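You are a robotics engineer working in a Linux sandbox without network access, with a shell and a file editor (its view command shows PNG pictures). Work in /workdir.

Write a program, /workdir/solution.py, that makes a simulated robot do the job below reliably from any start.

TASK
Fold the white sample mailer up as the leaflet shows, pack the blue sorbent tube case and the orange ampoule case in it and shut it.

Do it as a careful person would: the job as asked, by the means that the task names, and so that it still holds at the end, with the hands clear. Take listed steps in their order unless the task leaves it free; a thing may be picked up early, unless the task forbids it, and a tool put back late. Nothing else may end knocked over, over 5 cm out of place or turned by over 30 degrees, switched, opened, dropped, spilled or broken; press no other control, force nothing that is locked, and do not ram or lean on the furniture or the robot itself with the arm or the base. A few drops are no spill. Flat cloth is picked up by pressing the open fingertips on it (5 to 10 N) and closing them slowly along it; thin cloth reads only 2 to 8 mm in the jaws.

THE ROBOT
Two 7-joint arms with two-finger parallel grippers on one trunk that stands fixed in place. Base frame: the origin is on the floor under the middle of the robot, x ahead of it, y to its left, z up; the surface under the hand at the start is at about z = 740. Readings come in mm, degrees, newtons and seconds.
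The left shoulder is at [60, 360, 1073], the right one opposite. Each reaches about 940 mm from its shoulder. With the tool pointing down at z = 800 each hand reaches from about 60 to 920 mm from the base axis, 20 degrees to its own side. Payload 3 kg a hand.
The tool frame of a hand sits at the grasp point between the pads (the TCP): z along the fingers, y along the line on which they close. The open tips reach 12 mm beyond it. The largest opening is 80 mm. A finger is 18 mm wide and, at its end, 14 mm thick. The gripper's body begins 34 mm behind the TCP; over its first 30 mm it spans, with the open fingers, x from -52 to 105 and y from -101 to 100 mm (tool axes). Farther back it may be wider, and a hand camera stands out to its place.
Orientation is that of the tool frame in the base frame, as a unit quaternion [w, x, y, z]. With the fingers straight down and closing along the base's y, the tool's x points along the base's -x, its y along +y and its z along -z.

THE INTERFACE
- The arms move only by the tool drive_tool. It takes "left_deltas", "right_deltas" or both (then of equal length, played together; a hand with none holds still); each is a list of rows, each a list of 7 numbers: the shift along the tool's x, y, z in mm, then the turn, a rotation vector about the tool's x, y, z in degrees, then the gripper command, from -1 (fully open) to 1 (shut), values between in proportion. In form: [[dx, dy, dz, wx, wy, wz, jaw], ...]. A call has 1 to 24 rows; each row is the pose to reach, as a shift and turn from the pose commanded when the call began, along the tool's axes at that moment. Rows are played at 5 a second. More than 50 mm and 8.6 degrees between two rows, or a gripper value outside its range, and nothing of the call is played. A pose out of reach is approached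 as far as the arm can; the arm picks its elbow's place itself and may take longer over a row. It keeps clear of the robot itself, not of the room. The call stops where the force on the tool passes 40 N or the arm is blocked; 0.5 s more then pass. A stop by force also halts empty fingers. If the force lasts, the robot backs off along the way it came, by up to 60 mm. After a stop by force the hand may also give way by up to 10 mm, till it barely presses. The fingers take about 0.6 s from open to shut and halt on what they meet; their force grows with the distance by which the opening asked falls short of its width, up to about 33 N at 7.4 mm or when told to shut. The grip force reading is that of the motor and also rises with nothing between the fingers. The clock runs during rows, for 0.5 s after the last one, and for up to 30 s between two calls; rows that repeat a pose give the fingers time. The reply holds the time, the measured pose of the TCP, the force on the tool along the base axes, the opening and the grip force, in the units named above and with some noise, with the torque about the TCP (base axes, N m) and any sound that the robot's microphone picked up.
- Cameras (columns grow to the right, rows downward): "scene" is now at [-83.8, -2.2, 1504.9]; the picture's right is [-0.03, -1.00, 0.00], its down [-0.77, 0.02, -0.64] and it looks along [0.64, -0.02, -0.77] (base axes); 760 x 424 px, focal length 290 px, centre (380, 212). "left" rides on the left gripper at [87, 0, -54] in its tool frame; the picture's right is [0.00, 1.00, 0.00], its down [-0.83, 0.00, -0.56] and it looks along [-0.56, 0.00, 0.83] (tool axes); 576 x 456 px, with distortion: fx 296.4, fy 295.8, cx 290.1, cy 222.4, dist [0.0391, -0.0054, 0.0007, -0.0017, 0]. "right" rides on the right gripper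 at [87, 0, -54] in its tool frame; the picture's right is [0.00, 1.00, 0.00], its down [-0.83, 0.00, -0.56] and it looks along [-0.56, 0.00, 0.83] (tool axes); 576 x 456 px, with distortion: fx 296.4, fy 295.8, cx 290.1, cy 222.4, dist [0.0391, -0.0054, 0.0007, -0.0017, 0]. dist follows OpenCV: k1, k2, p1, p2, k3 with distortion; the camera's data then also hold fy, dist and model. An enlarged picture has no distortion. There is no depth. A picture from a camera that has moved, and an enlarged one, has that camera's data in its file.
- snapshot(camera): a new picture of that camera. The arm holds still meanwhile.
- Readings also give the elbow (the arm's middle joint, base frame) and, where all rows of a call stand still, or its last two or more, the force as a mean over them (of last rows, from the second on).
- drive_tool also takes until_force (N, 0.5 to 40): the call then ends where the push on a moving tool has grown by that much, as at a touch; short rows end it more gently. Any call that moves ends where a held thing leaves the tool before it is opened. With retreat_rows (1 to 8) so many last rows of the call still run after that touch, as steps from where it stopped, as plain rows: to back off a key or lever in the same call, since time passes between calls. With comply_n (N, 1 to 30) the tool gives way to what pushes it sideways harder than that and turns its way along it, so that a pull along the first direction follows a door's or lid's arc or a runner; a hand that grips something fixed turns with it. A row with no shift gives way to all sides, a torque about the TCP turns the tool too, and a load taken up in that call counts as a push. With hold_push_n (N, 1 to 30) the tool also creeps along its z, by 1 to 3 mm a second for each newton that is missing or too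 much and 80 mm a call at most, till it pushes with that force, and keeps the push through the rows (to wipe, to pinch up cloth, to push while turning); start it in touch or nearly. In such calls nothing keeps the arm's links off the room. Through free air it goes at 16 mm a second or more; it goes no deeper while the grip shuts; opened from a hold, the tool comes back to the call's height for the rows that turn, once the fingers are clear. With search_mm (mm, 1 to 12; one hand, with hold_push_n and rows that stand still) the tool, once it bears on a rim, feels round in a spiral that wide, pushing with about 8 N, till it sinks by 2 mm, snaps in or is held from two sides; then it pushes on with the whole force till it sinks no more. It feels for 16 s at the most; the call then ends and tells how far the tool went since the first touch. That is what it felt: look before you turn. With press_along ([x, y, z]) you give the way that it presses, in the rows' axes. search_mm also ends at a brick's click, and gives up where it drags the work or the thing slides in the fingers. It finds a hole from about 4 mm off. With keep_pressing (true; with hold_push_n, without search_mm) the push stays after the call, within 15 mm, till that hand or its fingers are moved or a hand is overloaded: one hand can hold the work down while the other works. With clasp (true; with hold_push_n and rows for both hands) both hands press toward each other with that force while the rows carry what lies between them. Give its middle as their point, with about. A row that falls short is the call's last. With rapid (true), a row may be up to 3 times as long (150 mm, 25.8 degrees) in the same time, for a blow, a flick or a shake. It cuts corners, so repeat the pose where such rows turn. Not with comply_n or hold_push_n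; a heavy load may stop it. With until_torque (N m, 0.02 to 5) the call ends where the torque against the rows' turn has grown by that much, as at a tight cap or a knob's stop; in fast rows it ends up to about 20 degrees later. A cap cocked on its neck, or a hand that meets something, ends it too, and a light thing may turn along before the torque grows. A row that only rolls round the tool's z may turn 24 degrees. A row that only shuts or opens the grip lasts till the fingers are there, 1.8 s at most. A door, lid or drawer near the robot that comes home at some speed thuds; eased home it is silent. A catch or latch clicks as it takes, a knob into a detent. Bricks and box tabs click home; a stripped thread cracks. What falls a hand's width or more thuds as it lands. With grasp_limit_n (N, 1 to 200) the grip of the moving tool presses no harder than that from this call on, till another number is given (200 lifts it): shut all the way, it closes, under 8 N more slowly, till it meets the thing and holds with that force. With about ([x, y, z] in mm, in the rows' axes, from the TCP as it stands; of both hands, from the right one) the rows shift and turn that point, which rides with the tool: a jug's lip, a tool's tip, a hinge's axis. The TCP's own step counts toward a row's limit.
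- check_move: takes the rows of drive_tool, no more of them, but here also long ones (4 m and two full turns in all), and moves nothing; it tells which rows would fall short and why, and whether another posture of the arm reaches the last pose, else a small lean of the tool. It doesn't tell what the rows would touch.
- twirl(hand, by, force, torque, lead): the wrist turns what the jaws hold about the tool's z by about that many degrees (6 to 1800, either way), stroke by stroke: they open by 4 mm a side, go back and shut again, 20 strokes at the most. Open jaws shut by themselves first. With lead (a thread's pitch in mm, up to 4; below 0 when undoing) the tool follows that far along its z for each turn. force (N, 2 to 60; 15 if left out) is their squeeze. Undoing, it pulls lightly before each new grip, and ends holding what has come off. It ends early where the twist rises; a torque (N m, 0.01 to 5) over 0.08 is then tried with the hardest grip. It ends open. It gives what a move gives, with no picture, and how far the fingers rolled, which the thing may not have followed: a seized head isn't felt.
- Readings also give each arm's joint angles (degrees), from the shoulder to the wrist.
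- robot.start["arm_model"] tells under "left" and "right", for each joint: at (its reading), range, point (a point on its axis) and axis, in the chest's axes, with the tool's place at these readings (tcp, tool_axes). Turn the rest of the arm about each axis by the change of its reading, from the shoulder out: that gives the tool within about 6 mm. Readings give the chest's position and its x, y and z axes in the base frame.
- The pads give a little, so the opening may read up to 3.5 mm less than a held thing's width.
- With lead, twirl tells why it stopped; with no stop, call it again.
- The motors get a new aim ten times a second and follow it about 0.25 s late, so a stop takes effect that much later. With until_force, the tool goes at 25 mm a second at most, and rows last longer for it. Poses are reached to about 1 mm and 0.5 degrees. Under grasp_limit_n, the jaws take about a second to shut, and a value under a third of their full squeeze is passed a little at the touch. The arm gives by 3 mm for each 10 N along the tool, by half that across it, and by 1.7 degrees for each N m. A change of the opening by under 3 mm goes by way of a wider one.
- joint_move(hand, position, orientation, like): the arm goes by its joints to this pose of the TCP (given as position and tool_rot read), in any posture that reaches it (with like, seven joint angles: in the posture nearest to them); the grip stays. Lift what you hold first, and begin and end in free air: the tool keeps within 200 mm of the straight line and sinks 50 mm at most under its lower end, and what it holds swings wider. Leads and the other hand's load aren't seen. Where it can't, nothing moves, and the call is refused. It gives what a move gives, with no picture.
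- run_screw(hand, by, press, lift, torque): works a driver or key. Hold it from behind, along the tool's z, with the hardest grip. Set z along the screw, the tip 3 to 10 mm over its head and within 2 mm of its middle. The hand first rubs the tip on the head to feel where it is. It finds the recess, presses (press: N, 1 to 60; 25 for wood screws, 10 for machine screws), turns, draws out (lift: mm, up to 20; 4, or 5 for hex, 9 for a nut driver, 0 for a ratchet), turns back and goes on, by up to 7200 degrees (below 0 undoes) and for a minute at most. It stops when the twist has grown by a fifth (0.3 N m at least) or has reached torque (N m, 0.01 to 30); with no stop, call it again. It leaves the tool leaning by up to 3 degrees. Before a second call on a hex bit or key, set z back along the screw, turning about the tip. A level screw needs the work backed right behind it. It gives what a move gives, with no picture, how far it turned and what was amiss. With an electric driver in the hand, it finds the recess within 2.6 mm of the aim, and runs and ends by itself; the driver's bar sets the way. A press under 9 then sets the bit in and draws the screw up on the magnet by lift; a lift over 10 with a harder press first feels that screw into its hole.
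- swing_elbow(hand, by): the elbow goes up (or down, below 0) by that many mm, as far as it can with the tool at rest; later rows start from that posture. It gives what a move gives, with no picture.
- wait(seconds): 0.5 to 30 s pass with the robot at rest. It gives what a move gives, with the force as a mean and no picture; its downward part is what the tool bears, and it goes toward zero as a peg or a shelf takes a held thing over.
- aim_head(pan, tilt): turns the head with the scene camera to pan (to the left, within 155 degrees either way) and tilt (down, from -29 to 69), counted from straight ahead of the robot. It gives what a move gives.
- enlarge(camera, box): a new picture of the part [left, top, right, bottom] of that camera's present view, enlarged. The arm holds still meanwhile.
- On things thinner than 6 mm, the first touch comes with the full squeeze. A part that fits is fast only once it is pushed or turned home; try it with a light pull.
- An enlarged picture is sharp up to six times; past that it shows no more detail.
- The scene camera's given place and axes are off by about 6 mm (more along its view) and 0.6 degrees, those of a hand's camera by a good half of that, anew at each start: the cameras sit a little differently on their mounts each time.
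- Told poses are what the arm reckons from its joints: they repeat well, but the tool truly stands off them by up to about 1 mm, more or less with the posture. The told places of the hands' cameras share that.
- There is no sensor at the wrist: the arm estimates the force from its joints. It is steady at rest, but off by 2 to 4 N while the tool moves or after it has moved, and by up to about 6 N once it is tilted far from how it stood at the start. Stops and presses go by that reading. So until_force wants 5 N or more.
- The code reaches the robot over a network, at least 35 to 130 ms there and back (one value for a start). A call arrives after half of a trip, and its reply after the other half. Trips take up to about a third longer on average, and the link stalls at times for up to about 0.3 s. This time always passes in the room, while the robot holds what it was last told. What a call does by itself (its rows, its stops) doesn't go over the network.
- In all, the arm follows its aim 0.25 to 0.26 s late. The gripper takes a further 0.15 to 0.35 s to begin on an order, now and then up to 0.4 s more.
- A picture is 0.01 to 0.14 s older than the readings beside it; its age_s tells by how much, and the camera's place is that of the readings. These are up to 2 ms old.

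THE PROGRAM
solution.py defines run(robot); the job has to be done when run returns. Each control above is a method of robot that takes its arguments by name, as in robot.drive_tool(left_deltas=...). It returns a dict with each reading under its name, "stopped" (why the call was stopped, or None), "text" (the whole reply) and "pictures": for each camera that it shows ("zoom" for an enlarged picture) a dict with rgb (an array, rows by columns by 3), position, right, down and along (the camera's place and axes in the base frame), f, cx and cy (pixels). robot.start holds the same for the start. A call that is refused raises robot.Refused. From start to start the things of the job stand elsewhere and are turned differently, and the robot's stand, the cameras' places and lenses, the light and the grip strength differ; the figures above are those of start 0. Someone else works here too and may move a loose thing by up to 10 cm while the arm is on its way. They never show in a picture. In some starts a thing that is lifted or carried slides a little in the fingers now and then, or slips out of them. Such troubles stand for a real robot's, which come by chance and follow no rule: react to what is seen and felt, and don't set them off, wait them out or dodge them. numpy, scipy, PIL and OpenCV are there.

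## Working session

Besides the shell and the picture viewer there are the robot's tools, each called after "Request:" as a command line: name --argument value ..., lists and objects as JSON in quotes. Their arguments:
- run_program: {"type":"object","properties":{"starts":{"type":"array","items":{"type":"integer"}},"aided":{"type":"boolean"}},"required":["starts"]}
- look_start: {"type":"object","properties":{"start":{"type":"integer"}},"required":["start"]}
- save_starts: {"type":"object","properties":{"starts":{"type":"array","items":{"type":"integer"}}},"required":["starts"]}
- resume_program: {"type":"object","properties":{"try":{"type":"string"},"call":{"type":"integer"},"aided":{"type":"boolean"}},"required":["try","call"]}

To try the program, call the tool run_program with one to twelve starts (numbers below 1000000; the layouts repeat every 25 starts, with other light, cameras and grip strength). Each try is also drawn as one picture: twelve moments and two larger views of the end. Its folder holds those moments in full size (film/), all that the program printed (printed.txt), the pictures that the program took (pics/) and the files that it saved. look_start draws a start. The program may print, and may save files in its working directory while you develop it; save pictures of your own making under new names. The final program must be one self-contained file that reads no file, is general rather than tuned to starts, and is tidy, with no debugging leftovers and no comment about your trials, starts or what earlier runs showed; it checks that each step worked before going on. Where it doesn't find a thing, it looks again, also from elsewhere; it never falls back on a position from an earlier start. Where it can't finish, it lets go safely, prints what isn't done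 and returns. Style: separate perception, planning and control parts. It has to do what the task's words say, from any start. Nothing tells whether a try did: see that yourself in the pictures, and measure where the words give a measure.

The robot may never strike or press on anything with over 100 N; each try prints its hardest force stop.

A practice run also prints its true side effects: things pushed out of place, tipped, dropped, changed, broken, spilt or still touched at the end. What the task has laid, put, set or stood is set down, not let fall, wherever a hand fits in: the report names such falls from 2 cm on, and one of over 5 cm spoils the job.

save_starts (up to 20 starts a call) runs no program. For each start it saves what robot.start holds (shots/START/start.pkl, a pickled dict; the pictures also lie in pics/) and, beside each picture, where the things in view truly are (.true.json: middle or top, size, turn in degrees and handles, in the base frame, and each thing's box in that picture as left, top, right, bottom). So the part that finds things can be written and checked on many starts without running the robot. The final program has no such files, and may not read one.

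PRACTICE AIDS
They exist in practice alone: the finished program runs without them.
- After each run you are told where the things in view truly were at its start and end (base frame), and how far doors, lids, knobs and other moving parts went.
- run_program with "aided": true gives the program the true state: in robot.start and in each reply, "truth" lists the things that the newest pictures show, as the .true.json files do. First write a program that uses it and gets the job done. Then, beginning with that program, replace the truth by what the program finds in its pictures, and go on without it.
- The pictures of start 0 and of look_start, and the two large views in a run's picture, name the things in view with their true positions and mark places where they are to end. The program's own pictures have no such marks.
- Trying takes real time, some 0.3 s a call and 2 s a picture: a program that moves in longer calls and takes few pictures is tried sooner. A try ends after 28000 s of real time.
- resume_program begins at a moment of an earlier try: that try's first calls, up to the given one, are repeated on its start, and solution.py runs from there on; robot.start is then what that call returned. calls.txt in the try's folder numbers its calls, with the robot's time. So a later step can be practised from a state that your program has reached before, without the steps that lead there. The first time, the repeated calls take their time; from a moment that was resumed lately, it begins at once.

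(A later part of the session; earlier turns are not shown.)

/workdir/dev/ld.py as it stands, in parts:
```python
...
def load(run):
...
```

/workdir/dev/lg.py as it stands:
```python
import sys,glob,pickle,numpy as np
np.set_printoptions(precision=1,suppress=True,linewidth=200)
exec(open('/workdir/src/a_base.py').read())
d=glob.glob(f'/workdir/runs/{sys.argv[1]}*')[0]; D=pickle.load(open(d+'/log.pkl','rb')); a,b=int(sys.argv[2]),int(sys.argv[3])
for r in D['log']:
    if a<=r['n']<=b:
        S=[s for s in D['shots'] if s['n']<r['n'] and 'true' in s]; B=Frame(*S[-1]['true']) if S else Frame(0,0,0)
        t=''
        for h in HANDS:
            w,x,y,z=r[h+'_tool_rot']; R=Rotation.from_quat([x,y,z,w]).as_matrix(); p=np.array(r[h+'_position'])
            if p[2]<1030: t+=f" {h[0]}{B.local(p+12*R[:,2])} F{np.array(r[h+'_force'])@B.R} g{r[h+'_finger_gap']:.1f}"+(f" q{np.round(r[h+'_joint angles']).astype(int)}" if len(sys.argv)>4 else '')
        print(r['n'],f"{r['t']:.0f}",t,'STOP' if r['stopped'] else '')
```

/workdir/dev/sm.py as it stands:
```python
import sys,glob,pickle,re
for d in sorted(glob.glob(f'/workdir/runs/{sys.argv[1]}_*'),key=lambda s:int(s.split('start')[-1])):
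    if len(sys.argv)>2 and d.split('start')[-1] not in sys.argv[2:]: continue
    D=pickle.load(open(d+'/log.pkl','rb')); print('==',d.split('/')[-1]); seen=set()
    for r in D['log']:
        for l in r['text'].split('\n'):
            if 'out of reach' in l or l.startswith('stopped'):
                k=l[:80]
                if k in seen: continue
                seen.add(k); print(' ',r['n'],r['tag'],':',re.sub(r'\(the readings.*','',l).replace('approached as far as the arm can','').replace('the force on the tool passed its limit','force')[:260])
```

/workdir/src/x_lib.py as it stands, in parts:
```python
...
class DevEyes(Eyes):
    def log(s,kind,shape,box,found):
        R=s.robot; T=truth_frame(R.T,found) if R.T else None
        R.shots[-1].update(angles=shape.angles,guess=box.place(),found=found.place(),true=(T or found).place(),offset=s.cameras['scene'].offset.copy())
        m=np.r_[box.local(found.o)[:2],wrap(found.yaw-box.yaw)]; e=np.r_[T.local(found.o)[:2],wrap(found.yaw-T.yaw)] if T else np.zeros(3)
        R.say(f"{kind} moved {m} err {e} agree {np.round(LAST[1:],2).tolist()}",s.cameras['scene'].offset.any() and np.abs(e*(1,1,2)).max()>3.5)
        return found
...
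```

```bash
cd /workdir && python3 dev/lg.py 051_start58 195 240 q; python3 dev/sm.py 051 58; cat runs/051_start58*/notes.txt | grep -v '> ' | tail -50; cat dev/ld.py; cat dev/arm.py | head -60
```

```text
195 438  l[-57.9 -53.2  34.7] F[-0.6 -1.3  6. ] g2.8 q[ 26  47  22 105  18  11 -68] r[ 74.3 -25.3  29.4] F[ 2.6  0.8 -1.2] g0.0 q[  6  26   1 132  37  24 -28] 
196 446  l[-57.6 -53.6  34.7] F[-1.6 -0.4  3.2] g2.8 q[ 27  47  22 105  18  11 -68] r[ 74.5 -25.3  29.3] F[ 1.8  0.2 -0.7] g0.0 q[  6  26   1 132  37  24 -28] 
197 448  l[-57.1 -53.9  34.7] F[-1.1 -1.2  4.8] g2.8 q[ 27  47  22 105  18  11 -68] r[117.  -26.6  78.9] F[ 1.1  0.2 -0.8] g0.0 q[  4  19  -3 135  32  31 -27] 
198 450  l[-57.3 -53.9  34.7] F[-1.3 -0.3  5.1] g2.8 q[ 27  47  22 105  18  11 -68] r[ 91.9 -20.2  80.5] F[ 1.5  0.1 -0.7] g49.5 q[ 19  19 -12 134   9  27  -1] 
199 452  l[-57.1 -53.8  34.7] F[-0.9 -1.6  5.5] g2.8 q[ 27  47  22 105  18  11 -68] r[ 91.8 -20.1  36.3] F[ 0.7 -0.2 -0.9] g49.5 q[ 17  26 -10 133  12  22  -4] 
200 454  l[-56.9 -54.2  34.6] F[1.4 0.4 5.1] g2.8 q[ 27  47  21 105  18  11 -68] r[ 90.9 -20.3  36.5] F[-2.1  0.   0.1] g2.5 q[ 18  26 -10 133  12  22  -3] 
201 456  l[-57.  -54.2  34.6] F[ 1.5 -0.5  5.6] g2.8 q[ 27  47  22 105  18  11 -68] r[ 91.7 -20.5  36.5] F[1.5 0.7 0.2] g29.5 q[ 18  26 -10 133  12  22  -3] 
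202 457  l[-57.3 -54.1  34.7] F[ 0.7 -1.9  5.2] g2.8 q[ 27  47  22 105  18  12 -68] r[ 91.8 -19.9  81.3] F[ 0.7 -0.3 -2.6] g29.5 q[ 19  19 -12 135   9  27  -1] 
203 458  l[-57.3 -54.   34.7] F[ 0.3 -1.5  5.3] g2.8 q[ 27  47  22 105  18  11 -68] r[201.6 -17.9 128. ] F[ 1.2  1.6 -1.2] g29.5 q[ 11  13 -17 134   7  34 -12] 
204 462  l[-57.4 -53.7  34.7] F[ 0.4 -0.9  5.7] g2.8 q[ 27  47  22 105  18  11 -68] r[154.4  48.5  45.1] F[ 3.7 -1.3  0.1] g79.5 q[ -5  40 -11 112  74  66  25] 
205 464  l[-57.3 -53.7  34.6] F[-0.  -1.3  4.9] g2.8 q[ 27  47  22 105  18  11 -68] r[110.   48.6  35.2] F[ 3.3 -0.6 -2.4] g79.5 q[ -2  40  -8 113  77  62  24] 
206 468  l[-57.5 -53.6  34.6] F[-0.1  0.4  6.9] g2.8 q[ 27  47  22 105  18  11 -68] r[125.9  17.8  29. ] F[1.5 0.1 0.8] g48.2 q[ -2  40 -11 113  69  69  27] 
207 469  l[-57.4 -53.6  34.6] F[-0.1 -0.2  6.4] g2.8 q[ 27  47  22 105  18  11 -68] r[186.1  17.5  39.8] F[ 2.6 -0.1 -0.1] g48.2 q[ -6  41 -14 109  64  74  27] 
208 470  l[-57.4 -53.6  34.6] F[-0.7  0.4  4.6] g2.8 q[ 27  47  22 105  18  11 -68] r[191.4 -17.6 132.9] F[ 3.5  1.4 -0.5] g48.2 q[ -6  26 -17 120  59  76  31] 
209 475  l[-57.4 -53.6  34.6] F[-1.5 -1.6  6.9] g2.8 q[ 27  47  22 105  18  11 -68] r[197.6   3.3  92.3] F[ 1.8 -0.3 -1.2] g0.0 q[ -23   23   22  128  122    1 -127] 
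210 478  l[-57.3 -53.6  34.6] F[-0.5 -0.6  6.2] g2.8 q[ 27  47  22 105  18  11 -68] r[136.   52.9  41.6] F[ 2.6  0.8 -0.5] g0.0 q[  -4   34    9  114  136    1 -134] 
211 481  l[-58.  -53.5  34.2] F[-0.1 -1.2  5.3] g2.8 q[ 27  47  22 105  18  11 -68] r[73.7 29.1 36.3] F[ 1.9 -1.  -0.5] g0.0 q[  -4   43   23  104  129  -27 -115] 
212 489  l[-58.  -53.2  34.1] F[-1.9 -0.4  4.9] g2.8 q[ 27  47  22 105  18  11 -68] r[73.9 29.1 36.6] F[ 2.  -0.9  0.8] g0.0 q[  -4   43   23  104  129  -27 -115] 
213 491  l[-57.8 -53.4  34.1] F[ 1.1 -0.9  5.8] g2.8 q[ 27  47  22 105  18  11 -68] r[117.3   6.5  85.4] F[ 1.4  1.3 -2.4] g0.0 q[ -28   33   40  118  128  -18 -130] 
214 492  l[-57.5 -53.4  34.1] F[ 0.7 -1.2  5.5] g2.8 q[ 27  47  22 105  18  11 -68] r[91.9  5.1 76.5] F[ 0.7  0.6 -2.4] g49.8 q[   7   28    9  121  124  -12 -113] 
215 494  l[-57.3 -53.5  34.5] F[ 1.3 -0.6  5.5] g2.8 q[ 27  47  22 105  18  11 -68] r[91.8 24.1 36.2] F[-0.6  2.1 -1.2] g49.8 q[  15   35    0  116  123   -8 -110] 
216 496  l[-56.9 -53.4  34.5] F[ 0.1 -1.   6.5] g2.8 q[ 26  47  22 105  18  11 -68] r[91.5 23.7 36.2] F[-2.9  1.5 -1.8] g2.5 q[  15   35    1  116  123   -8 -110] 
217 498  l[-57.1 -53.4  34.5] F[ 0.5 -1.2  5.3] g2.8 q[ 27  47  22 105  18  11 -68] r[91.6 24.4 36.3] F[-0.1  2.  -2.5] g29.5 q[  15   35    1  116  123   -8 -110] 
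218 499  l[-57.5 -53.6  34.5] F[-1.  -1.1  7.1] g2.8 q[ 27  47  22 105  18  11 -68] r[91.7  5.5 77.4] F[ 0.6  0.3 -0.2] g29.5 q[   8   28    9  122  120  -12 -109] 
219 500  l[-57.3 -53.5  34.5] F[-1.8 -2.   7.1] g2.8 q[ 27  47  22 105  18  11 -68] r[202.  -12.7 129. ] F[ 0.5  1.7 -0.6] g29.5 q[ -38   24   41  123  130  -19 -138] 
220 501  l[-57.3 -53.6  34.5] F[ 1.2 -0.6  4.5] g2.8 q[ 27  47  22 105  18  11 -68] r[202.  -12.7 129. ] F[ 0.1  1.3 -0.9] g29.5 q[ -38   24   42  123  130  -19 -139] 
221 503  l[-57.6 -53.8  34.2] F[-0.1 -0.1  1.7] g29.8 q[ 26  47  22 105  18  11 -68] r[202.1 -12.8 129. ] F[ 0.   0.9 -1.6] g29.5 q[ -38   24   42  123  130  -19 -139] 
222 504  l[-58.1 -54.2  93.6] F[-0.5  0.  -0.2] g29.8 q[ 26  40  22 108  18  16 -65] r[202.  -12.6 128.9] F[ 0.3  0.1 -1. ] g29.5 q[ -38   24   42  123  130  -19 -139] 
223 506  l[-57.7 -54.   93.6] F[-0.5 -0.9  1.7] g29.8 q[ 26  40  22 108  18  16 -65] r[201.6 -12.9 254.3] F[-0.2  1.7 -0.1] g29.5 q[ -49   15   48  113  163  -33 -172] 
224 507  l[-57.9 -54.1  93.7] F[-0.5 -0.9  1.1] g29.8 q[ 26  40  22 108  18  16 -65] r[202.1 -14.1 254.2] F[ 0.4  0.7 -1.4] g80.0 q[ -49   15   49  113  163  -33 -172] 
225 509  l[-57.8 -54.1  93.7] F[-0.4 -1.   1.3] g29.8 q[ 26  40  22 108  18  16 -65] r[202.1 -14.1 254.2] F[ 0.7  0.3 -1.4] g80.0 q[ -49   15   49  113  163  -33 -172] 
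226 510  l[-71.3 -54.6 120.6] F[-0.3 -1.  -0.5] g29.8 q[ 24  35  23 111  18  18 -66] r[202.2 -14.  254.1] F[ 0.5  0.1 -1.6] g80.0 q[ -49   15   49  113  163  -33 -172] 
227 511  l[-71.3 -54.6 120.4] F[-0.5  0.  -0.4] g29.8 q[ 24  35  23 111  18  18 -66] r[202.2 -14.4 260.9] F[ 2.  -0.2 -1.6] g80.0 q[ -50   14   50  113  164  -33 -174] 
228 516  r[202.  -14.4 260.9] F[ 1.4  0.4 -1.5] g80.0 q[ -50   14   50  113  164  -33 -174] 
229 517  r[202.2 -14.5 261. ] F[ 1.1  0.5 -1. ] g80.0 q[ -50   14   50  113  164  -33 -174] 
230 518  r[202.  -15.7 261.2] F[ 1.2  0.1 -0.5] g80.0 q[ -51   13   50  113  164  -32 -174] 
231 519  r[202.  -15.7 261.1] F[ 1.1 -0.  -0.5] g80.0 q[ -51   13   50  113  164  -33 -174] 
232 520  r[203.  -16.7 261.1] F[ 1.2  0.5 -0.3] g80.0 q[ -51   13   50  114  165  -32 -174] 
233 521  r[203.5 -18.3 260.3] F[ 0.8  0.4 -0.2] g80.0 q[ -52   13   51  114  165  -32 -174] 
== 051_start58
  57 front wall : stopped in row 4 (right hand): force at 40 N 
  223 right ears : right hand out of reach, : row 3 (row 3: joint 5, 6 at its end (1 is at the shoulder); short by 5.0 mm and 0.0 degrees)
  224 right ears : right hand out of reach, : row 1 (row 1: joint 5, 6 at its end (1 is at the shoulder); short by 40.0 mm and 6.0 degrees)
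  227 right ears : right hand out of reach, : row 2 (row 2: joint 5, 6 at its end (1 is at the shoulder); short by 39.0 mm and 7.0 degrees)
[7] mailer moved [ 5.8 -2.4  0.4] err [ 7.8 17.4  1.1] agree [0.38, 0.01]
[18] cal moved [ -1.  -19.3  -0.5] err [1.2 0.4 0.2] agree [0.38, 0.01]
[19] mailer moved [-0.7  0.1 -0.1] err [0.4 0.5 0.1] agree [0.64, 0.01]
[21] case blue [658.1  98.7  47.4] err [-3.5 -1.7] -0.6
[22] case orange [594.8 155.6  47.7] err [-2.6 -2.6] -0.3
[22] shift right [ 469. -181.  -79.] [ 544. -211. -135.]
[24] glance moved [ 0.4 -0.7  0.1] err [ 0.7 -0.1  0.3] agree [0.41, 0.0]
[32] mailer moved [-2.5 -0.4  0.1] err [-3.8  0.1 -0.2] agree [0.75, 0.01]
[33] shift right [ 546. -209. -134.] [ 620. -180. -190.]
[36] glance moved [ 4.5 -1.2  0.4] err [ 0.7 -1.1  0.2] agree [0.53, 0.01]
[46] mailer moved [ 0.2 -2.6  0.5] err [ 0.  -1.6  0.3] agree [0.69, 0.01]
[49] glance moved [ 0.7 -0.4  0.1] err [ 0.8 -2.   0.5] agree [0.59, 0.01]
[52] glance moved [ 0.7 -0.8  0.2] err [ 1.5 -2.7  0.7] agree [0.51, 0.01]
[68] t=135 front wall no BAD F22 F=0
[69] mailer moved [-2.2  2.3 -0.3] err [ 0.5 -1.8  0.4] agree [0.67, 0.01]
[72] glance moved [ 0.6 -0.2  0.1] err [ 1.  -1.9  0.4] agree [0.57, 0.01]
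[75] glance moved [ 0.7 -1.3  0.4] err [ 1.7 -3.1  0.7] agree [0.51, 0.01]
[95] mailer moved [-4.2  4.9 -1. ] err [-1.3  0.4 -0.3] agree [0.79, 0.0]
[96] change 0.91
[96] t=198 front wall ok  F23 
[97] mailer moved [-0.2  0.  -0. ] err [-1.5  0.4 -0.3] agree [0.76, 0.0]
[100] glance moved [0.8 0.1 0.1] err [-0.7  0.4 -0.2] agree [0.75, 0.03]
[103] glance moved [-0.2 -0.   0. ] err [-0.1  0.4 -0.1] agree [0.77, 0.0]
[129] mailer moved [ 2.1 -4.7  1. ] err [ 1.8 -2.   0.3] agree [0.55, 0.0]
[130] change 0.95
[130] t=295 back wall ok  F22 rbe=-19 B=90
[131] mailer moved [ 0.2 -0.1 -0. ] err [ 2.  -2.1  0.3] agree [0.55, 0.0]
[132] shift left [ 621. -177. -189.] [ 580. -220.  -90.]
[135] glance moved [ 1.  -7.6  2.5] err [ 3.  -9.6  2.7] agree [0.42, 0.01]
[145] mailer moved [-3.7  9.   0.4] err [2.6 0.8 0.1] agree [0.54, 0.01]
[148] glance moved [-6.   0.2 -0.1] err [-3.5  1.  -0. ] agree [0.37, 0.0]
[152] glance moved [ 0.6  1.1 -0.3] err [-3.5  1.3 -0. ] agree [0.32, 0.0]
[184] mailer moved [-0.2  0.1  0.4] err [-3.3  1.4 -0. ] agree [0.52, 0.0]
[185] change 0.90
[185] t=419 left ears ok  F7 F=83 rbe=-14 B=71
[186] mailer moved [-0.2 -0.2 -0. ] err [-3.4  1.2 -0.1] agree [0.55, 0.0]
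[189] glance moved [5.6 0.1 0.2] err [2.  1.1 0.1] agree [0.37, 0.0]
[193] glance moved [-0.4  0.2  0.3] err [1.7 1.4 0.3] agree [0.39, 0.0]
import sys,glob,pickle,json,os
from PIL import Image
for f in 'a_base b_model b_see b_table b_eyes c_hands d_moves e_plan f_steps g_job'.split(): exec(open(f'/workdir/src/{f}.py').read())
np.set_printoptions(precision=1,suppress=True,linewidth=200)
def load(run):
    d=glob.glob(f'/workdir/runs/{run}')[0]; D=pickle.load(open(d+'/log.pkl','rb'))
    F=sorted(glob.glob(d+'/pics/*.png')); F=[f for f in F if not os.path.basename(f).startswith('000_')]
    Z_=[f for f in F if 'zoom' in f]; k=0
    for s in D['shots']:
        if s is D['shots'][0]: s['file']=[f for f in F if 'scene' in f][-1] if any('scene' in f for f in F) else None; continue
        s['file']=Z_[k] if k<len(Z_) else None; k+=1
    off=[s['offset'] for s in D['shots'] if 'offset' in s]; D['offset']=off[-1] if off else np.zeros(6); D['dir']=d; D['match']=(k,len(Z_))
    return D
def view(D,s):
    C=D.setdefault('cams',{k:Camera() for k in('scene','left','right')})
    return View(dict(s['pic'],rgb=np.array(Image.open(s['file']).convert('RGB'))),C[s['camera']])
def calib(D):
    S=D['shots']; v=view(D,S[1]); b0=search_mailer(v,Shape(),Frame(620,-200,0),260,180)
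    V=[view(D,S[k]) for k in(5,2,3,4)]; P=[fit_mailer(v,Shape(),search_mailer(v,Shape(),b0,36,6)) for v in V]; ag=[v.agreement(Shape(),p)[0] for v,p in zip(V,P)]
    box,D['cams']['scene'].offset,D['cams']['right'].offset=fit_cameras(V,P)
    return b0,box,ag
L_={}; exec(open('/workdir/src/x_lib.py').read().split('class Spy')[0],globals())
def calib(D):
    S=D['shots']; view(D,S[1]); k=[i for i,s in enumerate(S) if s['camera']=='right'][:3]; sc=S[k[-1]+1]
    T=truth_frame(sc['truth'],Frame(0,0,0)); V=[view(D,s) for s in [sc]+[S[i] for i in k]]
    box=fit_cameras(V,T.moved(5,5)); return T,box,[round(v.agreement(Shape(),box)[0],2) for v in V]
STEPS=list_steps()
def shape_for(s):
    keys=lambda a:{k for k,v in a.items()}
    for st in STEPS:
        for sh in (st.before,st.after):
            if keys(sh.angles)==keys(s['angles']) and abs(sh.angles.get('lid',0)-s['angles'].get('lid',0))<20: return sh
import pickle,sys
exec(open('/workdir/dev/lib.py').read())
S0=pickle.load(open('/workdir/shots/0/start.pkl','rb'))
class Arm:
    def __init__(s,h,S=S0):
        m=S['arm_model'][h]; s.h=h; s.at=A(*m['at']); s.lim=np.array(m['range']); s.pt=np.array(m['point'])+S['chest position']; s.ax=np.array([unit(a) for a in m['axis']])
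        s.tcp=np.array(m['tcp'])+S['chest position']; s.R=np.array(m['tool_axes']).T
    def fk(s,q):
        R=np.eye(3); t=np.zeros(3); P=[];Ax=[]
        for p,a,d in zip(s.pt,s.ax,np.radians(q-s.at)):
            P.append(R@p+t); Ax.append(R@a)
            r=cv2.Rodrigues(a*d)[0]; t=t+R@(p-r@p); R=R@r
        return R@s.tcp+t,R@s.R,np.array(P),np.array(Ax)
    def ik(s,p,R,q,it=60,w=0.02):
        q=np.array(q,float); mid=s.lim.mean(1); span=s.lim[:,1]-s.lim[:,0]
        for i in range(it):
            t,Rt,P,Ax=s.fk(q); e=np.r_[(p-t)/300,cv2.Rodrigues(R@Rt.T)[0].ravel()]
            Jm=np.r_[np.cross(Ax,t-P).T/300,Ax.T]
            Ji=Jm.T@np.linalg.inv(Jm@Jm.T+1e-4*np.eye(6))
            x=(q-mid)/span*2
            gq=np.sign(x)*np.maximum(np.abs(x)-0.8,0)*2; gq[2]+=np.radians(q[2])*0.5
            dq=Ji@e-(np.eye(7)-Ji@Jm)@gq*(i<it-4)
            dq*=min(1,0.3/np.abs(dq).max())
            q=np.clip(q+np.degrees(dq),s.lim[:,0]+2,s.lim[:,1]-2)
        t,Rt,P,Ax=s.fk(q)
        return q,np.linalg.norm(p-t)+3*np.degrees(np.linalg.norm(cv2.Rodrigues(R@Rt.T)[0])),P
if __name__=='__main__':
    a=Arm('right')
    for y in (-100,-200,-300):
      for x in (350,500):
        q=a.at
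        for al in (120,90,60,30,0):
            c=A(x,y,741); d=A(-np.cos(np.radians(al)),0,np.sin(np.radians(al)))
            R=frame(-d,np.cross(-d,-Y)); p=c+d*45
            q,e,P=a.ik(p,R,q); 
            if al in(120,0): print(x,y,al,R[:,0],q,round(e,1),'elbow',P[3],'wrist',P[5])
```

```bash
cd /workdir && cat > dev/fl.py <<'E'
import sys,glob,pickle,numpy as np
for d in sorted(glob.glob('/workdir/runs/0[4-9]*_start*')):
    if int(d.split('/')[-1][:3])<int(sys.argv[1]): continue
    try: D=pickle.load(open(d+'/log.pkl','rb'))
    except Exception: continue
    out={}
    for r in D['log']:
        for h in('left','right'):
            q=np.array(r[h+'_joint angles'])
            if abs(q[4])>110 or abs(q[6])>160: out.setdefault((r['tag'],h[0]),[]).append((r['n'],*np.round(q[4:]).astype(int).tolist()))
    print(d.split('/')[-1],{k:(len(v),max(v,key=lambda t:abs(t[1]))) for k,v in out.items()})
E
python3 dev/fl.py 46; python3 - <<'E'
import pickle
S=pickle.load(open('/workdir/shots/0/start.pkl','rb'))
print(S['arm_model']['right']['range'],S['arm_model']['left']['range'])
E
for s in 50 51 54; do python3 dev/lg.py 051_start$s 1 500 q | awk '{print}' | grep -n "" | head -0; done; grep -h "right ears" runs/051_start5[0145]*/notes.txt
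```

```text
046_start0 {}
046_start1 {}
046_start11 {}
046_start13 {}
046_start16 {}
046_start2 {}
046_start21 {}
046_start24 {}
046_start3 {}
046_start6 {}
046_start7 {}
046_start9 {('left ears', 'l'): (2, (222, 125, 11, 5))}
047_start0 {('', 'r'): (5, (72, -144, 0, -69))}
047_start24 {('', 'r'): (12, (54, -149, 1, -75))}
048_start24 {}
049_start16 {}
049_start24 {}
050_start18 {}
050_start2 {}
050_start31 {('', 'l'): (1, (32, 1, 33, -165))}
050_start63 {}
050_start7 {}
051_start50 {}
051_start51 {}
051_start52 {}
051_start53 {}
051_start54 {}
051_start55 {}
051_start57 {}
051_start58 {('front wall', 'r'): (7, (40, 40, -19, -177)), ('right ears', 'r'): (25, (232, 165, -32, -174))}
[[-164.0, 164.0], [-99.0, 99.0], [-164.0, 164.0], [6.0, 174.0], [-164.0, 164.0], [-33.0, 179.0], [-209.0, 119.0]] [[-164.0, 164.0], [-99.0, 99.0], [-164.0, 164.0], [6.0, 174.0], [-164.0, 164.0], [-33.0, 179.0], [-209.0, 119.0]]
[189] t=451 right ears ok  F10 rfe=89 rbe=84 F=83
[191] t=443 right ears ok  F7 F=85 rfe=89 rbe=84
[261] t=594 right ears ok  F7 F=84 rfe=89 rbe=82
[212] t=484 right ears ok  F10 rfe=88 rbe=81 F=84Traceback (most recent call last):
  File "/workdir/dev/lg.py", line 12, in <module>
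    print(r['n'],f"{r['t']:.0f}",t,'STOP' if r['stopped'] else '')
    ~~~~~^^^^^^^^^^^^^^^^^^^^^^^^^^^^^^^^^^^^^^^^^^^^^^^^^^^^^^^^^
BrokenPipeError: [Errno 32] Broken pipe
Traceback (most recent call last):
  File "/workdir/dev/lg.py", line 12, in <module>
    print(r['n'],f"{r['t']:.0f}",t,'STOP' if r['stopped'] else '')
    ~~~~~^^^^^^^^^^^^^^^^^^^^^^^^^^^^^^^^^^^^^^^^^^^^^^^^^^^^^^^^^
BrokenPipeError: [Errno 32] Broken pipe
Traceback (most recent call last):
  File "/workdir/dev/lg.py", line 12, in <module>
    print(r['n'],f"{r['t']:.0f}",t,'STOP' if r['stopped'] else '')
    ~~~~~^^^^^^^^^^^^^^^^^^^^^^^^^^^^^^^^^^^^^^^^^^^^^^^^^^^^^^^^^
BrokenPipeError: [Errno 32] Broken pipe
```

```bash
cd /workdir && python3 - <<'E'
import sys,glob,pickle,numpy as np
for d in sorted(glob.glob('/workdir/runs/051_start*'))+sorted(glob.glob('/workdir/runs/046_start*'))[:5]:
    D=pickle.load(open(d+'/log.pkl','rb'))
    for tag,h in (('left ears','left'),('right ears','right')):
        L=[r for r in D['log'] if r['tag']==tag]
        Q=np.array([r[h+'_joint angles'] for r in L]) if L else None
        if Q is None: continue
        k=[i for i in range(len(Q)) if abs(Q[i,4])>50 and Q[i,5]>55]
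        if k: print(d.split('/')[-1],h,' '.join(f'({q[2]:.0f};{q[4]:.0f},{q[5]:.0f})' for q in Q[k[-1]:k[-1]+13]))
E
```

```text
051_start50 right (-14;61,72) (55;44,-23) (43;46,-27) (-14;16,1) (-14;16,1) (18;10,-8) (-8;18,-10) (-5;16,-12) (-5;16,-13) (-5;16,-13) (-8;18,-10) (7;10,-5) (7;10,-5)
051_start51 right (-14;62,72) (55;43,-24) (43;45,-27) (-14;11,1) (-14;11,1) (15;4,-8) (-12;13,-10) (-8;12,-12) (-8;12,-13) (-8;12,-13) (-11;13,-10) (4;4,-6) (4;4,-6)
051_start52 right (-12;62,70) (46;32,-23) (34;37,-25) (-15;11,2) (-15;11,2) (14;4,-8) (-13;13,-9) (-9;12,-12) (-9;12,-12) (-9;11,-12) (-13;13,-9) (-0;5,-6) (-1;5,-6)
051_start53 right (-17;63,71) (63;45,-30) (45;40,-32) (-16;22,-2) (-16;22,-2) (19;9,-11) (-8;25,-13) (-3;22,-16) (-3;22,-16) (-3;22,-16) (-7;24,-13) (7;9,-8) (7;10,-8)
051_start54 right (-11;59,73) (54;44,-21) (45;47,-26) (-12;9,0) (-12;9,0) (18;1,-7) (-8;9,-10) (-5;8,-13) (-5;8,-13) (-5;8,-13) (-8;9,-10) (11;1,-5) (11;1,-5)
051_start55 right (-14;61,73) (55;46,-23) (44;47,-27) (-14;14,1) (-14;14,1) (17;8,-7) (-9;15,-10) (-5;14,-12) (-5;14,-12) (-5;14,-13) (-8;15,-10) (8;7,-5) (8;8,-5)
051_start57 right (-12;61,72) (52;42,-22) (40;44,-25) (-15;17,2) (-14;17,2) (17;12,-7) (-10;18,-9) (-6;17,-12) (-6;17,-12) (-6;17,-12) (-9;18,-9) (6;11,-5) (6;11,-5)
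051_start58 right (-17;59,76) (22;122,1) (9;136,1) (23;129,-27) (23;129,-27) (40;128,-18) (9;124,-12) (0;123,-8) (1;123,-8) (1;123,-8) (9;120,-12) (41;130,-19) (42;130,-19)
```

```bash
cd /workdir && ls runs/051_start58*/ runs/051_start58*/film; python3 - <<'E'
import glob,pickle,numpy as np
np.set_printoptions(precision=1,suppress=True,linewidth=200)
D=pickle.load(open(glob.glob('/workdir/runs/051_start58*')[0]+'/log.pkl','rb'))
for s in D['shots']:
    T=s['truth']; o=[f"{k[:6]} {np.array(v['centre'])[:2]} {v['yaw']:.0f}" for k,v in T.items() if 'centre' in v and not k.startswith('white')]
    print(s['n'],s['tag'],o,{k:round(v) for k,v in s['known'].items() if 'wing' in k})
E
```

```text
runs/051_start58/:
calls.txt
film
film.png
log.pkl
notes.txt
pics
printed.txt
solution.py

runs/051_start58/film:
00_0s.png
01_20s.png
02_44s.png
03_68s.png
04_100s.png
05_132s.png
06_161s.png
07_204s.png
08_255s.png
09_330s.png
10_419s.png
11_521s.pngTraceback (most recent call last):
  File "<stdin>", line 5, in <module>
KeyError: 'yaw'
```

```bash
cd /workdir && python3 - <<'E'
import glob,pickle,numpy as np
np.set_printoptions(precision=1,suppress=True,linewidth=200)
D=pickle.load(open(glob.glob('/workdir/runs/051_start58*')[0]+'/log.pkl','rb'))
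for s in D['shots']:
    T=s['truth']; o=[f"{k[:6]} {np.array(v['centre'])[:2]} {v['yaw']:.0f}" for k,v in T.items() if 'yaw' in v and not k.startswith('white')]
    print(s['n'],s['tag'],o,{k:round(v) for k,v in s['known'].items() if 'wing' in k})
E
```

```text
Traceback (most recent call last):
  File "<stdin>", line 5, in <module>
KeyError: 'centre'
```

View /workdir/runs/051_start58/film.png

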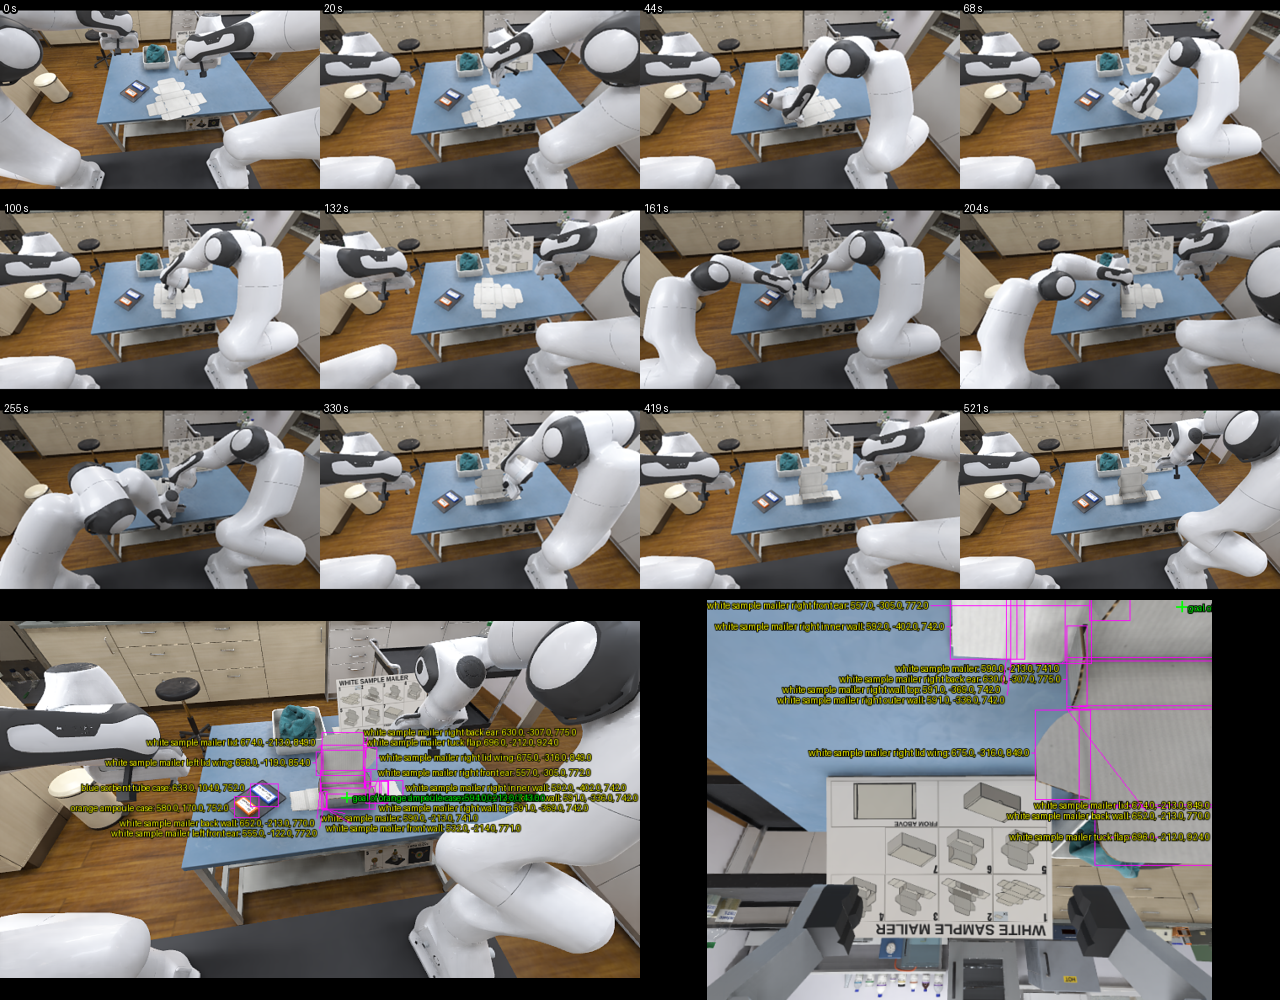

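```bash
cd /workdir && python3 - <<'E'
import glob,pickle,numpy as np
np.set_printoptions(precision=1,suppress=True,linewidth=200)
D=pickle.load(open(glob.glob('/workdir/runs/051_start58*')[0]+'/log.pkl','rb'))
for s in D['shots']:
    T=s['truth']; o=[f"{k[:6]} {np.array(v['centre'])[:2]} {v['yaw']:.0f}" for k,v in T.items() if 'yaw' in v and 'centre' in v and not k.startswith('white')]
    print(s['n'],s['tag'],o,{k:round(v) for k,v in s['known'].items() if 'wing' in k or k=='back'})
E
grep -h " ok \| no " runs/051_start5*/notes.txt | grep "ears\|back wall"; python3 dev/lg.py 051_start58 146 184 q
```

```text
5  ['blue s [657.  95.] -132', 'orange [595. 152.] -132', 'grey p [626. 124.] -132'] {'right wing': 0}
6  ['blue s [657.  95.] -132', 'orange [595. 152.] -132', 'grey p [626. 124.] -132'] {'right wing': 0}
7  ['blue s [657.  95.] -132', 'orange [595. 152.] -132', 'grey p [626. 124.] -132'] {'right wing': 0}
10  ['blue s [657.  95.] -132', 'orange [595. 152.] -132'] {'right wing': 0, 'back': 0, 'left wing': 0}
13  ['blue s [657.  95.] -132', 'orange [595. 152.] -132'] {'right wing': 0, 'back': 0, 'left wing': 0}
16  ['blue s [657.  95.] -132', 'orange [595. 152.] -132'] {'right wing': 0, 'back': 0, 'left wing': 0}
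18  ['blue s [657.  95.] -132', 'orange [595. 152.] -132', 'grey p [626. 124.] -132'] {'right wing': 0, 'back': 0, 'left wing': 0}
19 front wall ['blue s [657.  95.] -132', 'orange [595. 152.] -132', 'grey p [626. 124.] -132'] {'right wing': 0, 'back': 0, 'left wing': 0}
20 front wall ['blue s [657.  95.] -132', 'orange [595. 152.] -132', 'grey p [626. 124.] -132'] {'right wing': 0, 'back': 0, 'left wing': 0}
21 front wall ['blue s [657.  95.] -132', 'orange [595. 152.] -132', 'grey p [626. 124.] -132'] {'right wing': 0, 'back': 0, 'left wing': 0}
22 front wall ['blue s [657.  95.] -132', 'orange [595. 152.] -132', 'grey p [626. 124.] -132'] {'right wing': 0, 'back': 0, 'left wing': 0}
24 front wall ['blue s [657.  95.] -132', 'orange [595. 152.] -132'] {'right wing': 0, 'back': 0, 'left wing': 0}
32 front wall ['blue s [657.  95.] -132', 'orange [595. 152.] -132', 'grey p [626. 124.] -132'] {'right wing': 0, 'back': 0, 'left wing': 0}
33 front wall ['blue s [657.  95.] -132', 'orange [595. 152.] -132', 'grey p [626. 124.] -132'] {'right wing': 0, 'back': 0, 'left wing': 0}
36 front wall ['blue s [657.  95.] -132', 'orange [595. 152.] -132'] {'right wing': 0, 'back': 0, 'left wing': 0}
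46 front wall ['blue s [657.  95.] -132', 'orange [595. 152.] -132', 'grey p [626. 124.] -132'] {'right wing': 0, 'back': 0, 'left wing': 0}
47 front wall ['blue s [657.  95.] -132', 'orange [595. 152.] -132', 'grey p [626. 124.] -132'] {'right wing': 0, 'back': 0, 'left wing': 0}
49 front wall ['blue s [657.  95.] -132', 'orange [595. 152.] -132'] {'right wing': 0, 'back': 0, 'left wing': 0}
52 front wall ['blue s [657.  95.] -132', 'orange [595. 152.] -132'] {'right wing': 0, 'back': 0, 'left wing': 0}
69 front wall ['blue s [657.  95.] -132', 'orange [595. 152.] -132', 'grey p [626. 124.] -132'] {'right wing': 0, 'back': 0, 'left wing': 0}
70 front wall ['blue s [657.  95.] -132', 'orange [595. 152.] -132', 'grey p [626. 124.] -132'] {'right wing': 0, 'back': 0, 'left wing': 0}
72 front wall ['blue s [657.  95.] -132', 'orange [595. 152.] -132'] {'right wing': 0, 'back': 0, 'left wing': 0}
75 front wall ['blue s [657.  95.] -132', 'orange [595. 152.] -132'] {'right wing': 0, 'back': 0, 'left wing': 0}
95 front wall ['blue s [657.  95.] -132', 'orange [595. 152.] -132', 'grey p [626. 124.] -132'] {'right wing': 0, 'back': 0, 'left wing': 0}
96 front wall ['blue s [657.  95.] -132', 'orange [595. 152.] -132', 'grey p [626. 124.] -132'] {'right wing': 0, 'back': 0, 'left wing': 0}
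97 back wall ['blue s [657.  95.] -132', 'orange [595. 152.] -132', 'grey p [626. 124.] -132'] {'right wing': 0, 'back': 0, 'left wing': 0}
98 back wall ['blue s [657.  95.] -132', 'orange [595. 152.] -132', 'grey p [626. 124.] -132'] {'right wing': 0, 'back': 0, 'left wing': 0}
100 back wall ['blue s [657.  95.] -132', 'orange [595. 152.] -132'] {'right wing': 0, 'back': 0, 'left wing': 0}
103 back wall ['blue s [657.  95.] -132', 'orange [595. 152.] -132'] {'right wing': 0, 'back': 0, 'left wing': 0}
129 back wall ['blue s [657.  95.] -132', 'orange [595. 152.] -132', 'grey p [626. 124.] -132'] {'right wing': 0, 'back': 90, 'left wing': 0}
130 back wall ['blue s [657.  95.] -132', 'orange [595. 152.] -132', 'grey p [626. 124.] -132'] {'right wing': 0, 'back': 90, 'left wing': 0}
131 left ears ['blue s [657.  95.] -132', 'orange [595. 152.] -132', 'grey p [626. 124.] -132'] {'right wing': 0, 'back': 90, 'left wing': 0}
132 left ears ['blue s [657.  95.] -132', 'orange [595. 152.] -132', 'grey p [626. 124.] -132'] {'right wing': 0, 'back': 90, 'left wing': 0}
135 left ears ['blue s [657.  95.] -132', 'orange [595. 152.] -132'] {'right wing': 0, 'back': 90, 'left wing': 0}
145 left ears ['blue s [633. 104.] -141', 'orange [580. 170.] -141', 'grey p [606. 137.] -141'] {'right wing': 0, 'back': 84, 'left wing': 0}
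146 left ears ['blue s [633. 104.] -141', 'orange [580. 170.] -141', 'grey p [606. 137.] -141'] {'right wing': 0, 'back': 84, 'left wing': 0}
148 left ears ['blue s [633. 104.] -141', 'orange [580. 170.] -141'] {'right wing': 0, 'back': 84, 'left wing': 0}
152 left ears ['blue s [633. 104.] -141', 'orange [580. 170.] -141'] {'right wing': 0, 'back': 83, 'left wing': 0}
184 left ears ['blue s [633. 104.] -141', 'orange [580. 170.] -141', 'grey p [606. 137.] -141'] {'right wing': 0, 'back': 71, 'left wing': 0}
185 left ears ['blue s [633. 104.] -141', 'orange [580. 170.] -141', 'grey p [606. 137.] -141'] {'right wing': 0, 'back': 71, 'left wing': 0}
186 right ears ['blue s [633. 104.] -141', 'orange [580. 170.] -141', 'grey p [606. 137.] -141'] {'right wing': 0, 'back': 71, 'left wing': 0}
187 right ears ['blue s [633. 104.] -141', 'orange [580. 170.] -141', 'grey p [606. 137.] -141'] {'right wing': 0, 'back': 71, 'left wing': 0}
189 right ears ['blue s [633. 104.] -141', 'orange [580. 170.] -141'] {'right wing': 0, 'back': 71, 'left wing': 61}
193 right ears ['blue s [633. 104.] -141', 'orange [580. 170.] -141'] {'right wing': 0, 'back': 72, 'left wing': 61}
[93] t=223 back wall ok  F22 rbe=-16 B=89
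[148] t=353 left ears ok  F9 rbe=-16 F=83
[189] t=451 right ears ok  F10 rfe=89 rbe=84 F=83
[95] t=225 back wall ok  F22 B=89 rbe=-16
[150] t=348 left ears ok  F7 F=84 rbe=-16
[191] t=443 right ears ok  F7 F=85 rfe=89 rbe=84
[94] t=222 back wall ok  F19 
[148] t=353 left ears ok  F8 F=83 rbe=-14
[190] t=451 right ears ok  F6 F=83 rfe=88 rbe=83
[85] t=168 back wall no BAD F19 F=84 B=-0
[118] t=264 back wall ok  F24 B=90 rbe=-18 lbe=-18
[174] t=392 left ears ok  F7 F=84 rbe=-18
[216] t=488 right ears ok  F10 F=84 rfe=88 rbe=82
[111] t=250 back wall ok  F20 B=89 rbe=-16
[177] t=402 left ears no BAD F8 B=81 lfe=-1 rbe=-16
[219] t=499 left ears ok  F9 F=84 rbe=-16
[261] t=594 right ears ok  F7 F=84 rfe=89 rbe=82
[81] t=165 back wall no BAD F21 F=83 B=0
[116] t=262 back wall ok  F23 rbe=-15 B=89
[171] t=389 left ears ok  F8 rbe=-15 F=83
[212] t=484 right ears ok  F10 rfe=88 rbe=81 F=84
[92] t=209 back wall ok  F19 rbe=-15
[158] t=349 left ears ok  F8 rbe=-15 F=83
[199] t=443 right ears ok  F9 rfe=87 rbe=84 F=84
[130] t=295 back wall ok  F22 rbe=-19 B=90
[185] t=419 left ears ok  F7 F=83 rbe=-14 B=71
147 330  r[ 63.2 -54.3  95.1] F[ 1.9 -0.2 -0.5] g38.0 q[  20   14  -14  139   57   37 -135] 
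149 334  r[ 56.5 -53.8  34.7] F[ 2.1 -0.6 -3.4] g38.0 q[  18   24  -10  135   67   34 -144] 
150 335  r[ 56.5 -54.1  34.7] F[ 2.5 -0.  -1.6] g2.8 q[  19   24  -12  135   68   34 -144] 
151 336  r[ 56.5 -53.9  34.7] F[ 1.9 -0.2  3.1] g2.8 q[  19   24  -12  135   68   34 -144] 
153 340  l[-113.1  -80.2   33.7] F[-0.5 -0.3 -0.1] g0.0 q[ 23  41  21 113  -6  19  43] r[ 56.  -54.3  34.7] F[ 1.1 -1.9  4.5] g2.8 q[  19   24  -12  135   68   34 -144] 
154 344  l[-76.6 -24.8  29.4] F[-0.8 -1.1  0.7] g0.0 q[26 50 19 96 -6 27 42] r[ 56.7 -54.4  34.6] F[ 3.8 -2.   3.6] g2.8 q[  19   24  -12  135   68   34 -144] 
155 353  l[-76.5 -24.8  29.4] F[-0.8 -1.2  0.7] g0.0 q[26 50 19 96 -6 27 42] r[ 56.7 -54.4  34.6] F[ 3.7 -1.4  4.1] g2.8 q[  19   24  -12  135   68   34 -144] 
156 355  l[-118.1  -26.5   79.3] F[-0.  -1.3  0.4] g0.0 q[ 19  40  23 105  -6  28  40] r[ 56.6 -54.3  34.6] F[ 3.3 -0.8  4.2] g2.8 q[  19   24  -12  135   68   34 -144] 
157 356  l[-93.  -21.1  81. ] F[-0.7  0.3  0. ] g49.8 q[ 32  44  14  90 -13  47  51] r[ 56.4 -54.4  34.6] F[ 3.6 -0.8  3.4] g2.8 q[  19   24  -12  135   68   34 -144] 
158 359  l[-93.5 -20.8  35.9] F[ 0.6 -0.5 -0.2] g49.8 q[ 32  49  13  89 -14  43  51] r[ 56.2 -54.4  34.6] F[2.6 0.2 3.4] g2.8 q[  19   24  -12  135   68   34 -144] 
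159 361  l[-91.6 -21.5  36.2] F[ 3.5  0.1 -0.3] g2.5 q[ 33  49  13  89 -14  44  52] r[ 54.6 -54.5  34.6] F[-0.8 -1.6  4.1] g2.8 q[  20   24  -12  135   68   34 -144] 
160 362  l[-93.5 -20.7  36.5] F[ 0.3 -0.3  0. ] g29.5 q[ 33  49  13  89 -14  44  52] r[ 55.1 -54.5  34.6] F[-0.4 -0.6  4.2] g2.8 q[  19   24  -12  135   68   34 -144] 
161 363  l[-93.6 -20.6  80.2] F[ 0.9 -0.  -2.1] g29.5 q[ 32  44  14  90 -13  47  51] r[ 55.4 -54.6  34.6] F[ 0.9 -1.1  5.2] g2.8 q[  19   24  -12  135   68   34 -144] 
162 364  l[-203.3  -19.4  127.9] F[ 1.   0.8 -1.3] g29.5 q[ 22  29  14 109 -10  43  43] r[ 55.8 -54.7  34.6] F[ 1.8 -0.8  5.5] g2.8 q[  19   24  -12  135   68   34 -144] 
163 369  l[-157.    48.3   46.1] F[-0.4  0.4  1.9] g80.0 q[ -4  57  43 100  77  13  35] r[ 55.9 -54.7  34.6] F[ 2.4 -1.   5.4] g2.8 q[  19   24  -12  135   68   34 -144] 
164 370  l[-112.    48.    35.2] F[-1.3  0.2  1.5] g80.0 q[ 3 61 42 93 76 11 38] r[ 55.9 -54.6  34.8] F[ 1.2 -1.4  4.1] g2.8 q[  19   24  -12  135   68   34 -144] 
165 374  l[-128.6   16.7   29.4] F[-0.3 -1.3  1.3] g48.0 q[  2  56  38 100  68  20  46] r[ 56.2 -54.5  34.8] F[ 3.2 -1.9  2.9] g2.8 q[  19   24  -12  135   67   34 -144] 
166 375  l[-187.4   16.6   39.5] F[-1.4 -1.3  2.8] g48.0 q[ -5  51  38 107  69  24  43] r[ 56.2 -54.5  34.8] F[ 3.3 -2.8  3.6] g2.8 q[  19   24  -12  135   67   34 -144] 
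167 377  l[-194.   -18.2  132.2] F[-0.2 -0.7  2.2] g48.0 q[-10  35  43 119  73  26  48] r[ 56.2 -54.4  34.8] F[ 1.1 -1.5  2.8] g2.8 q[  19   24  -12  135   67   34 -144] 
168 381  l[-198.5    1.8   92.6] F[-1.1 -0.4  0.1] g0.0 q[ 52  34 -23 118 -63   0  99] r[ 56.3 -54.3  34.8] F[ 1.4 -1.9  4.2] g2.8 q[  19   24  -12  135   67   34 -144] 
169 384  l[-138.    52.    41.9] F[-0.7 -0.2  0.8] g0.0 q[ 46  48 -13 100 -51   5  89] r[ 56.8 -54.3  34.5] F[ 2.8 -0.7  4.6] g2.8 q[  19   24  -12  135   68   34 -144] 
170 387  l[-76.6  28.3  36.3] F[-3.1 -1.3  0.1] g0.0 q[ 38  53   6  84 -33  35  77] r[ 58.  -53.5  34.5] F[3.1 0.6 2.8] g3.0 q[  19   24  -12  135   68   34 -144] 
171 396  l[-76.4  28.8  36.3] F[-2.8 -0.2 -1.5] g0.0 q[ 38  53   6  84 -33  35  77] r[ 57.9 -53.6  34.5] F[4.2 0.4 2.3] g3.0 q[  19   24  -12  135   68   34 -144] 
172 398  l[-118.7    5.3   85.7] F[-0.7 -0.3 -1.2] g0.0 q[ 36  38   3 106 -40  16  76] r[ 57.1 -54.4  34.5] F[ 4.6 -0.3  3.5] g2.8 q[  19   24  -12  135   68   34 -144] 
173 399  l[-93.6   4.4  77.5] F[-0.8 -0.2 -0.3] g50.5 q[ 41  42   2  99 -43  27  79] r[ 55.9 -54.3  34.5] F[ 2.  -1.5  3.1] g2.8 q[  19   24  -12  135   68   34 -144] 
174 401  l[-93.7  23.8  35.9] F[ 0.4 -0.  -0.3] g50.5 q[ 41  49   1  93 -43  25  79] r[ 55.9 -54.3  34.5] F[ 3.4 -1.8  5.6] g2.8 q[  19   24  -12  135   68   34 -144] 
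175 403  l[-92.6  22.6  35.9] F[ 2.  -2.  -0.6] g2.5 q[ 41  49   1  93 -43  25  79] r[ 55.5 -54.2  34.5] F[ 0.9 -0.5  4.7] g2.8 q[  19   24  -12  135   67   34 -144] 
176 405  l[-93.4  23.2  36.2] F[-0.3 -1.  -1.6] g29.5 q[ 41  49   1  93 -43  25  79] r[ 55.5 -54.2  34.5] F[ 0.5 -0.2  3.8] g2.8 q[  19   24  -12  135   68   34 -144] 
177 406  l[-94.    3.9  76.3] F[-0.3 -0.2 -0.7] g29.5 q[ 42  42   2  99 -43  26  79] r[ 55.8 -54.4  34.5] F[ 1.  -0.8  2.5] g2.8 q[  19   24  -12  135   67   34 -144] 
178 407  l[-203.6  -13.9  129.7] F[ 0.1  0.8 -0.7] g29.5 q[ 36  24  -1 121 -45  19  77] r[ 55.9 -54.5  34.5] F[3.3 0.2 3.5] g2.8 q[  19   24  -12  135   67   34 -144] 
179 408  l[-203.2  -13.8  129.2] F[ 0.8 -0.2 -0.9] g29.5 q[ 36  25  -1 120 -45  20  76] r[ 55.9 -54.5  34.5] F[ 1.6 -0.6  2. ] g2.8 q[  19   24  -12  135   67   34 -144] 
180 409  l[-203.3  -13.7  129.2] F[ 0.4  0.1 -0.6] g29.5 q[ 36  25  -1 120 -45  20  76] r[ 56.  -54.7  34.2] F[ 2.1 -0.5 -1.3] g29.8 q[  19   24  -12  135   67   34 -144] 
181 411  l[-203.4  -13.6  129.1] F[ 0.4  0.9 -1.1] g29.5 q[ 36  25  -1 120 -45  20  76] r[ 56.  -54.7  93.3] F[ 3.6  0.7 -0.2] g29.8 q[  21   15  -14  139   58   36 -134] 
182 414  r[ 56.  -54.6  93.5] F[ 1.8 -0.2 -0.4] g29.8 q[  21   15  -14  139   58   36 -134] 
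183 419  
```

```bash
cd /workdir && python3 dev/sh.py 051_start58:129 051_start58:145 051_start58:152 051_start58:184 051_start58:189 051_start50:148
```

```text
051_start58:129 129 back wall agree at truth [0.27, 0.0] {'front': 83, 'right back ear': -19}
051_start58:145 145 left ears agree at truth [0.51, 0.01] {'front': 83, 'right back ear': -19, 'back': 84}
051_start58:152 152 left ears agree at truth [0.25, 0.0] {'right back ear': -19, 'back': 83}
051_start58:184 184 left ears agree at truth [0.5, 0.0] {'front': 83, 'right back ear': -14, 'back': 71, 'left front ear': -1, 'left back ear': 0}
051_start58:189 189 right ears agree at truth [0.34, 0.0] {'front': 83, 'right back ear': -14, 'back': 71, 'left back ear': 72, 'left wing': 61}
051_start50:148 148 left ears agree at truth [0.65, 0.0] {'right back ear': -16, 'front': 83, 'back': 82, 'left front ear': -1, 'left back ear': 0}
```

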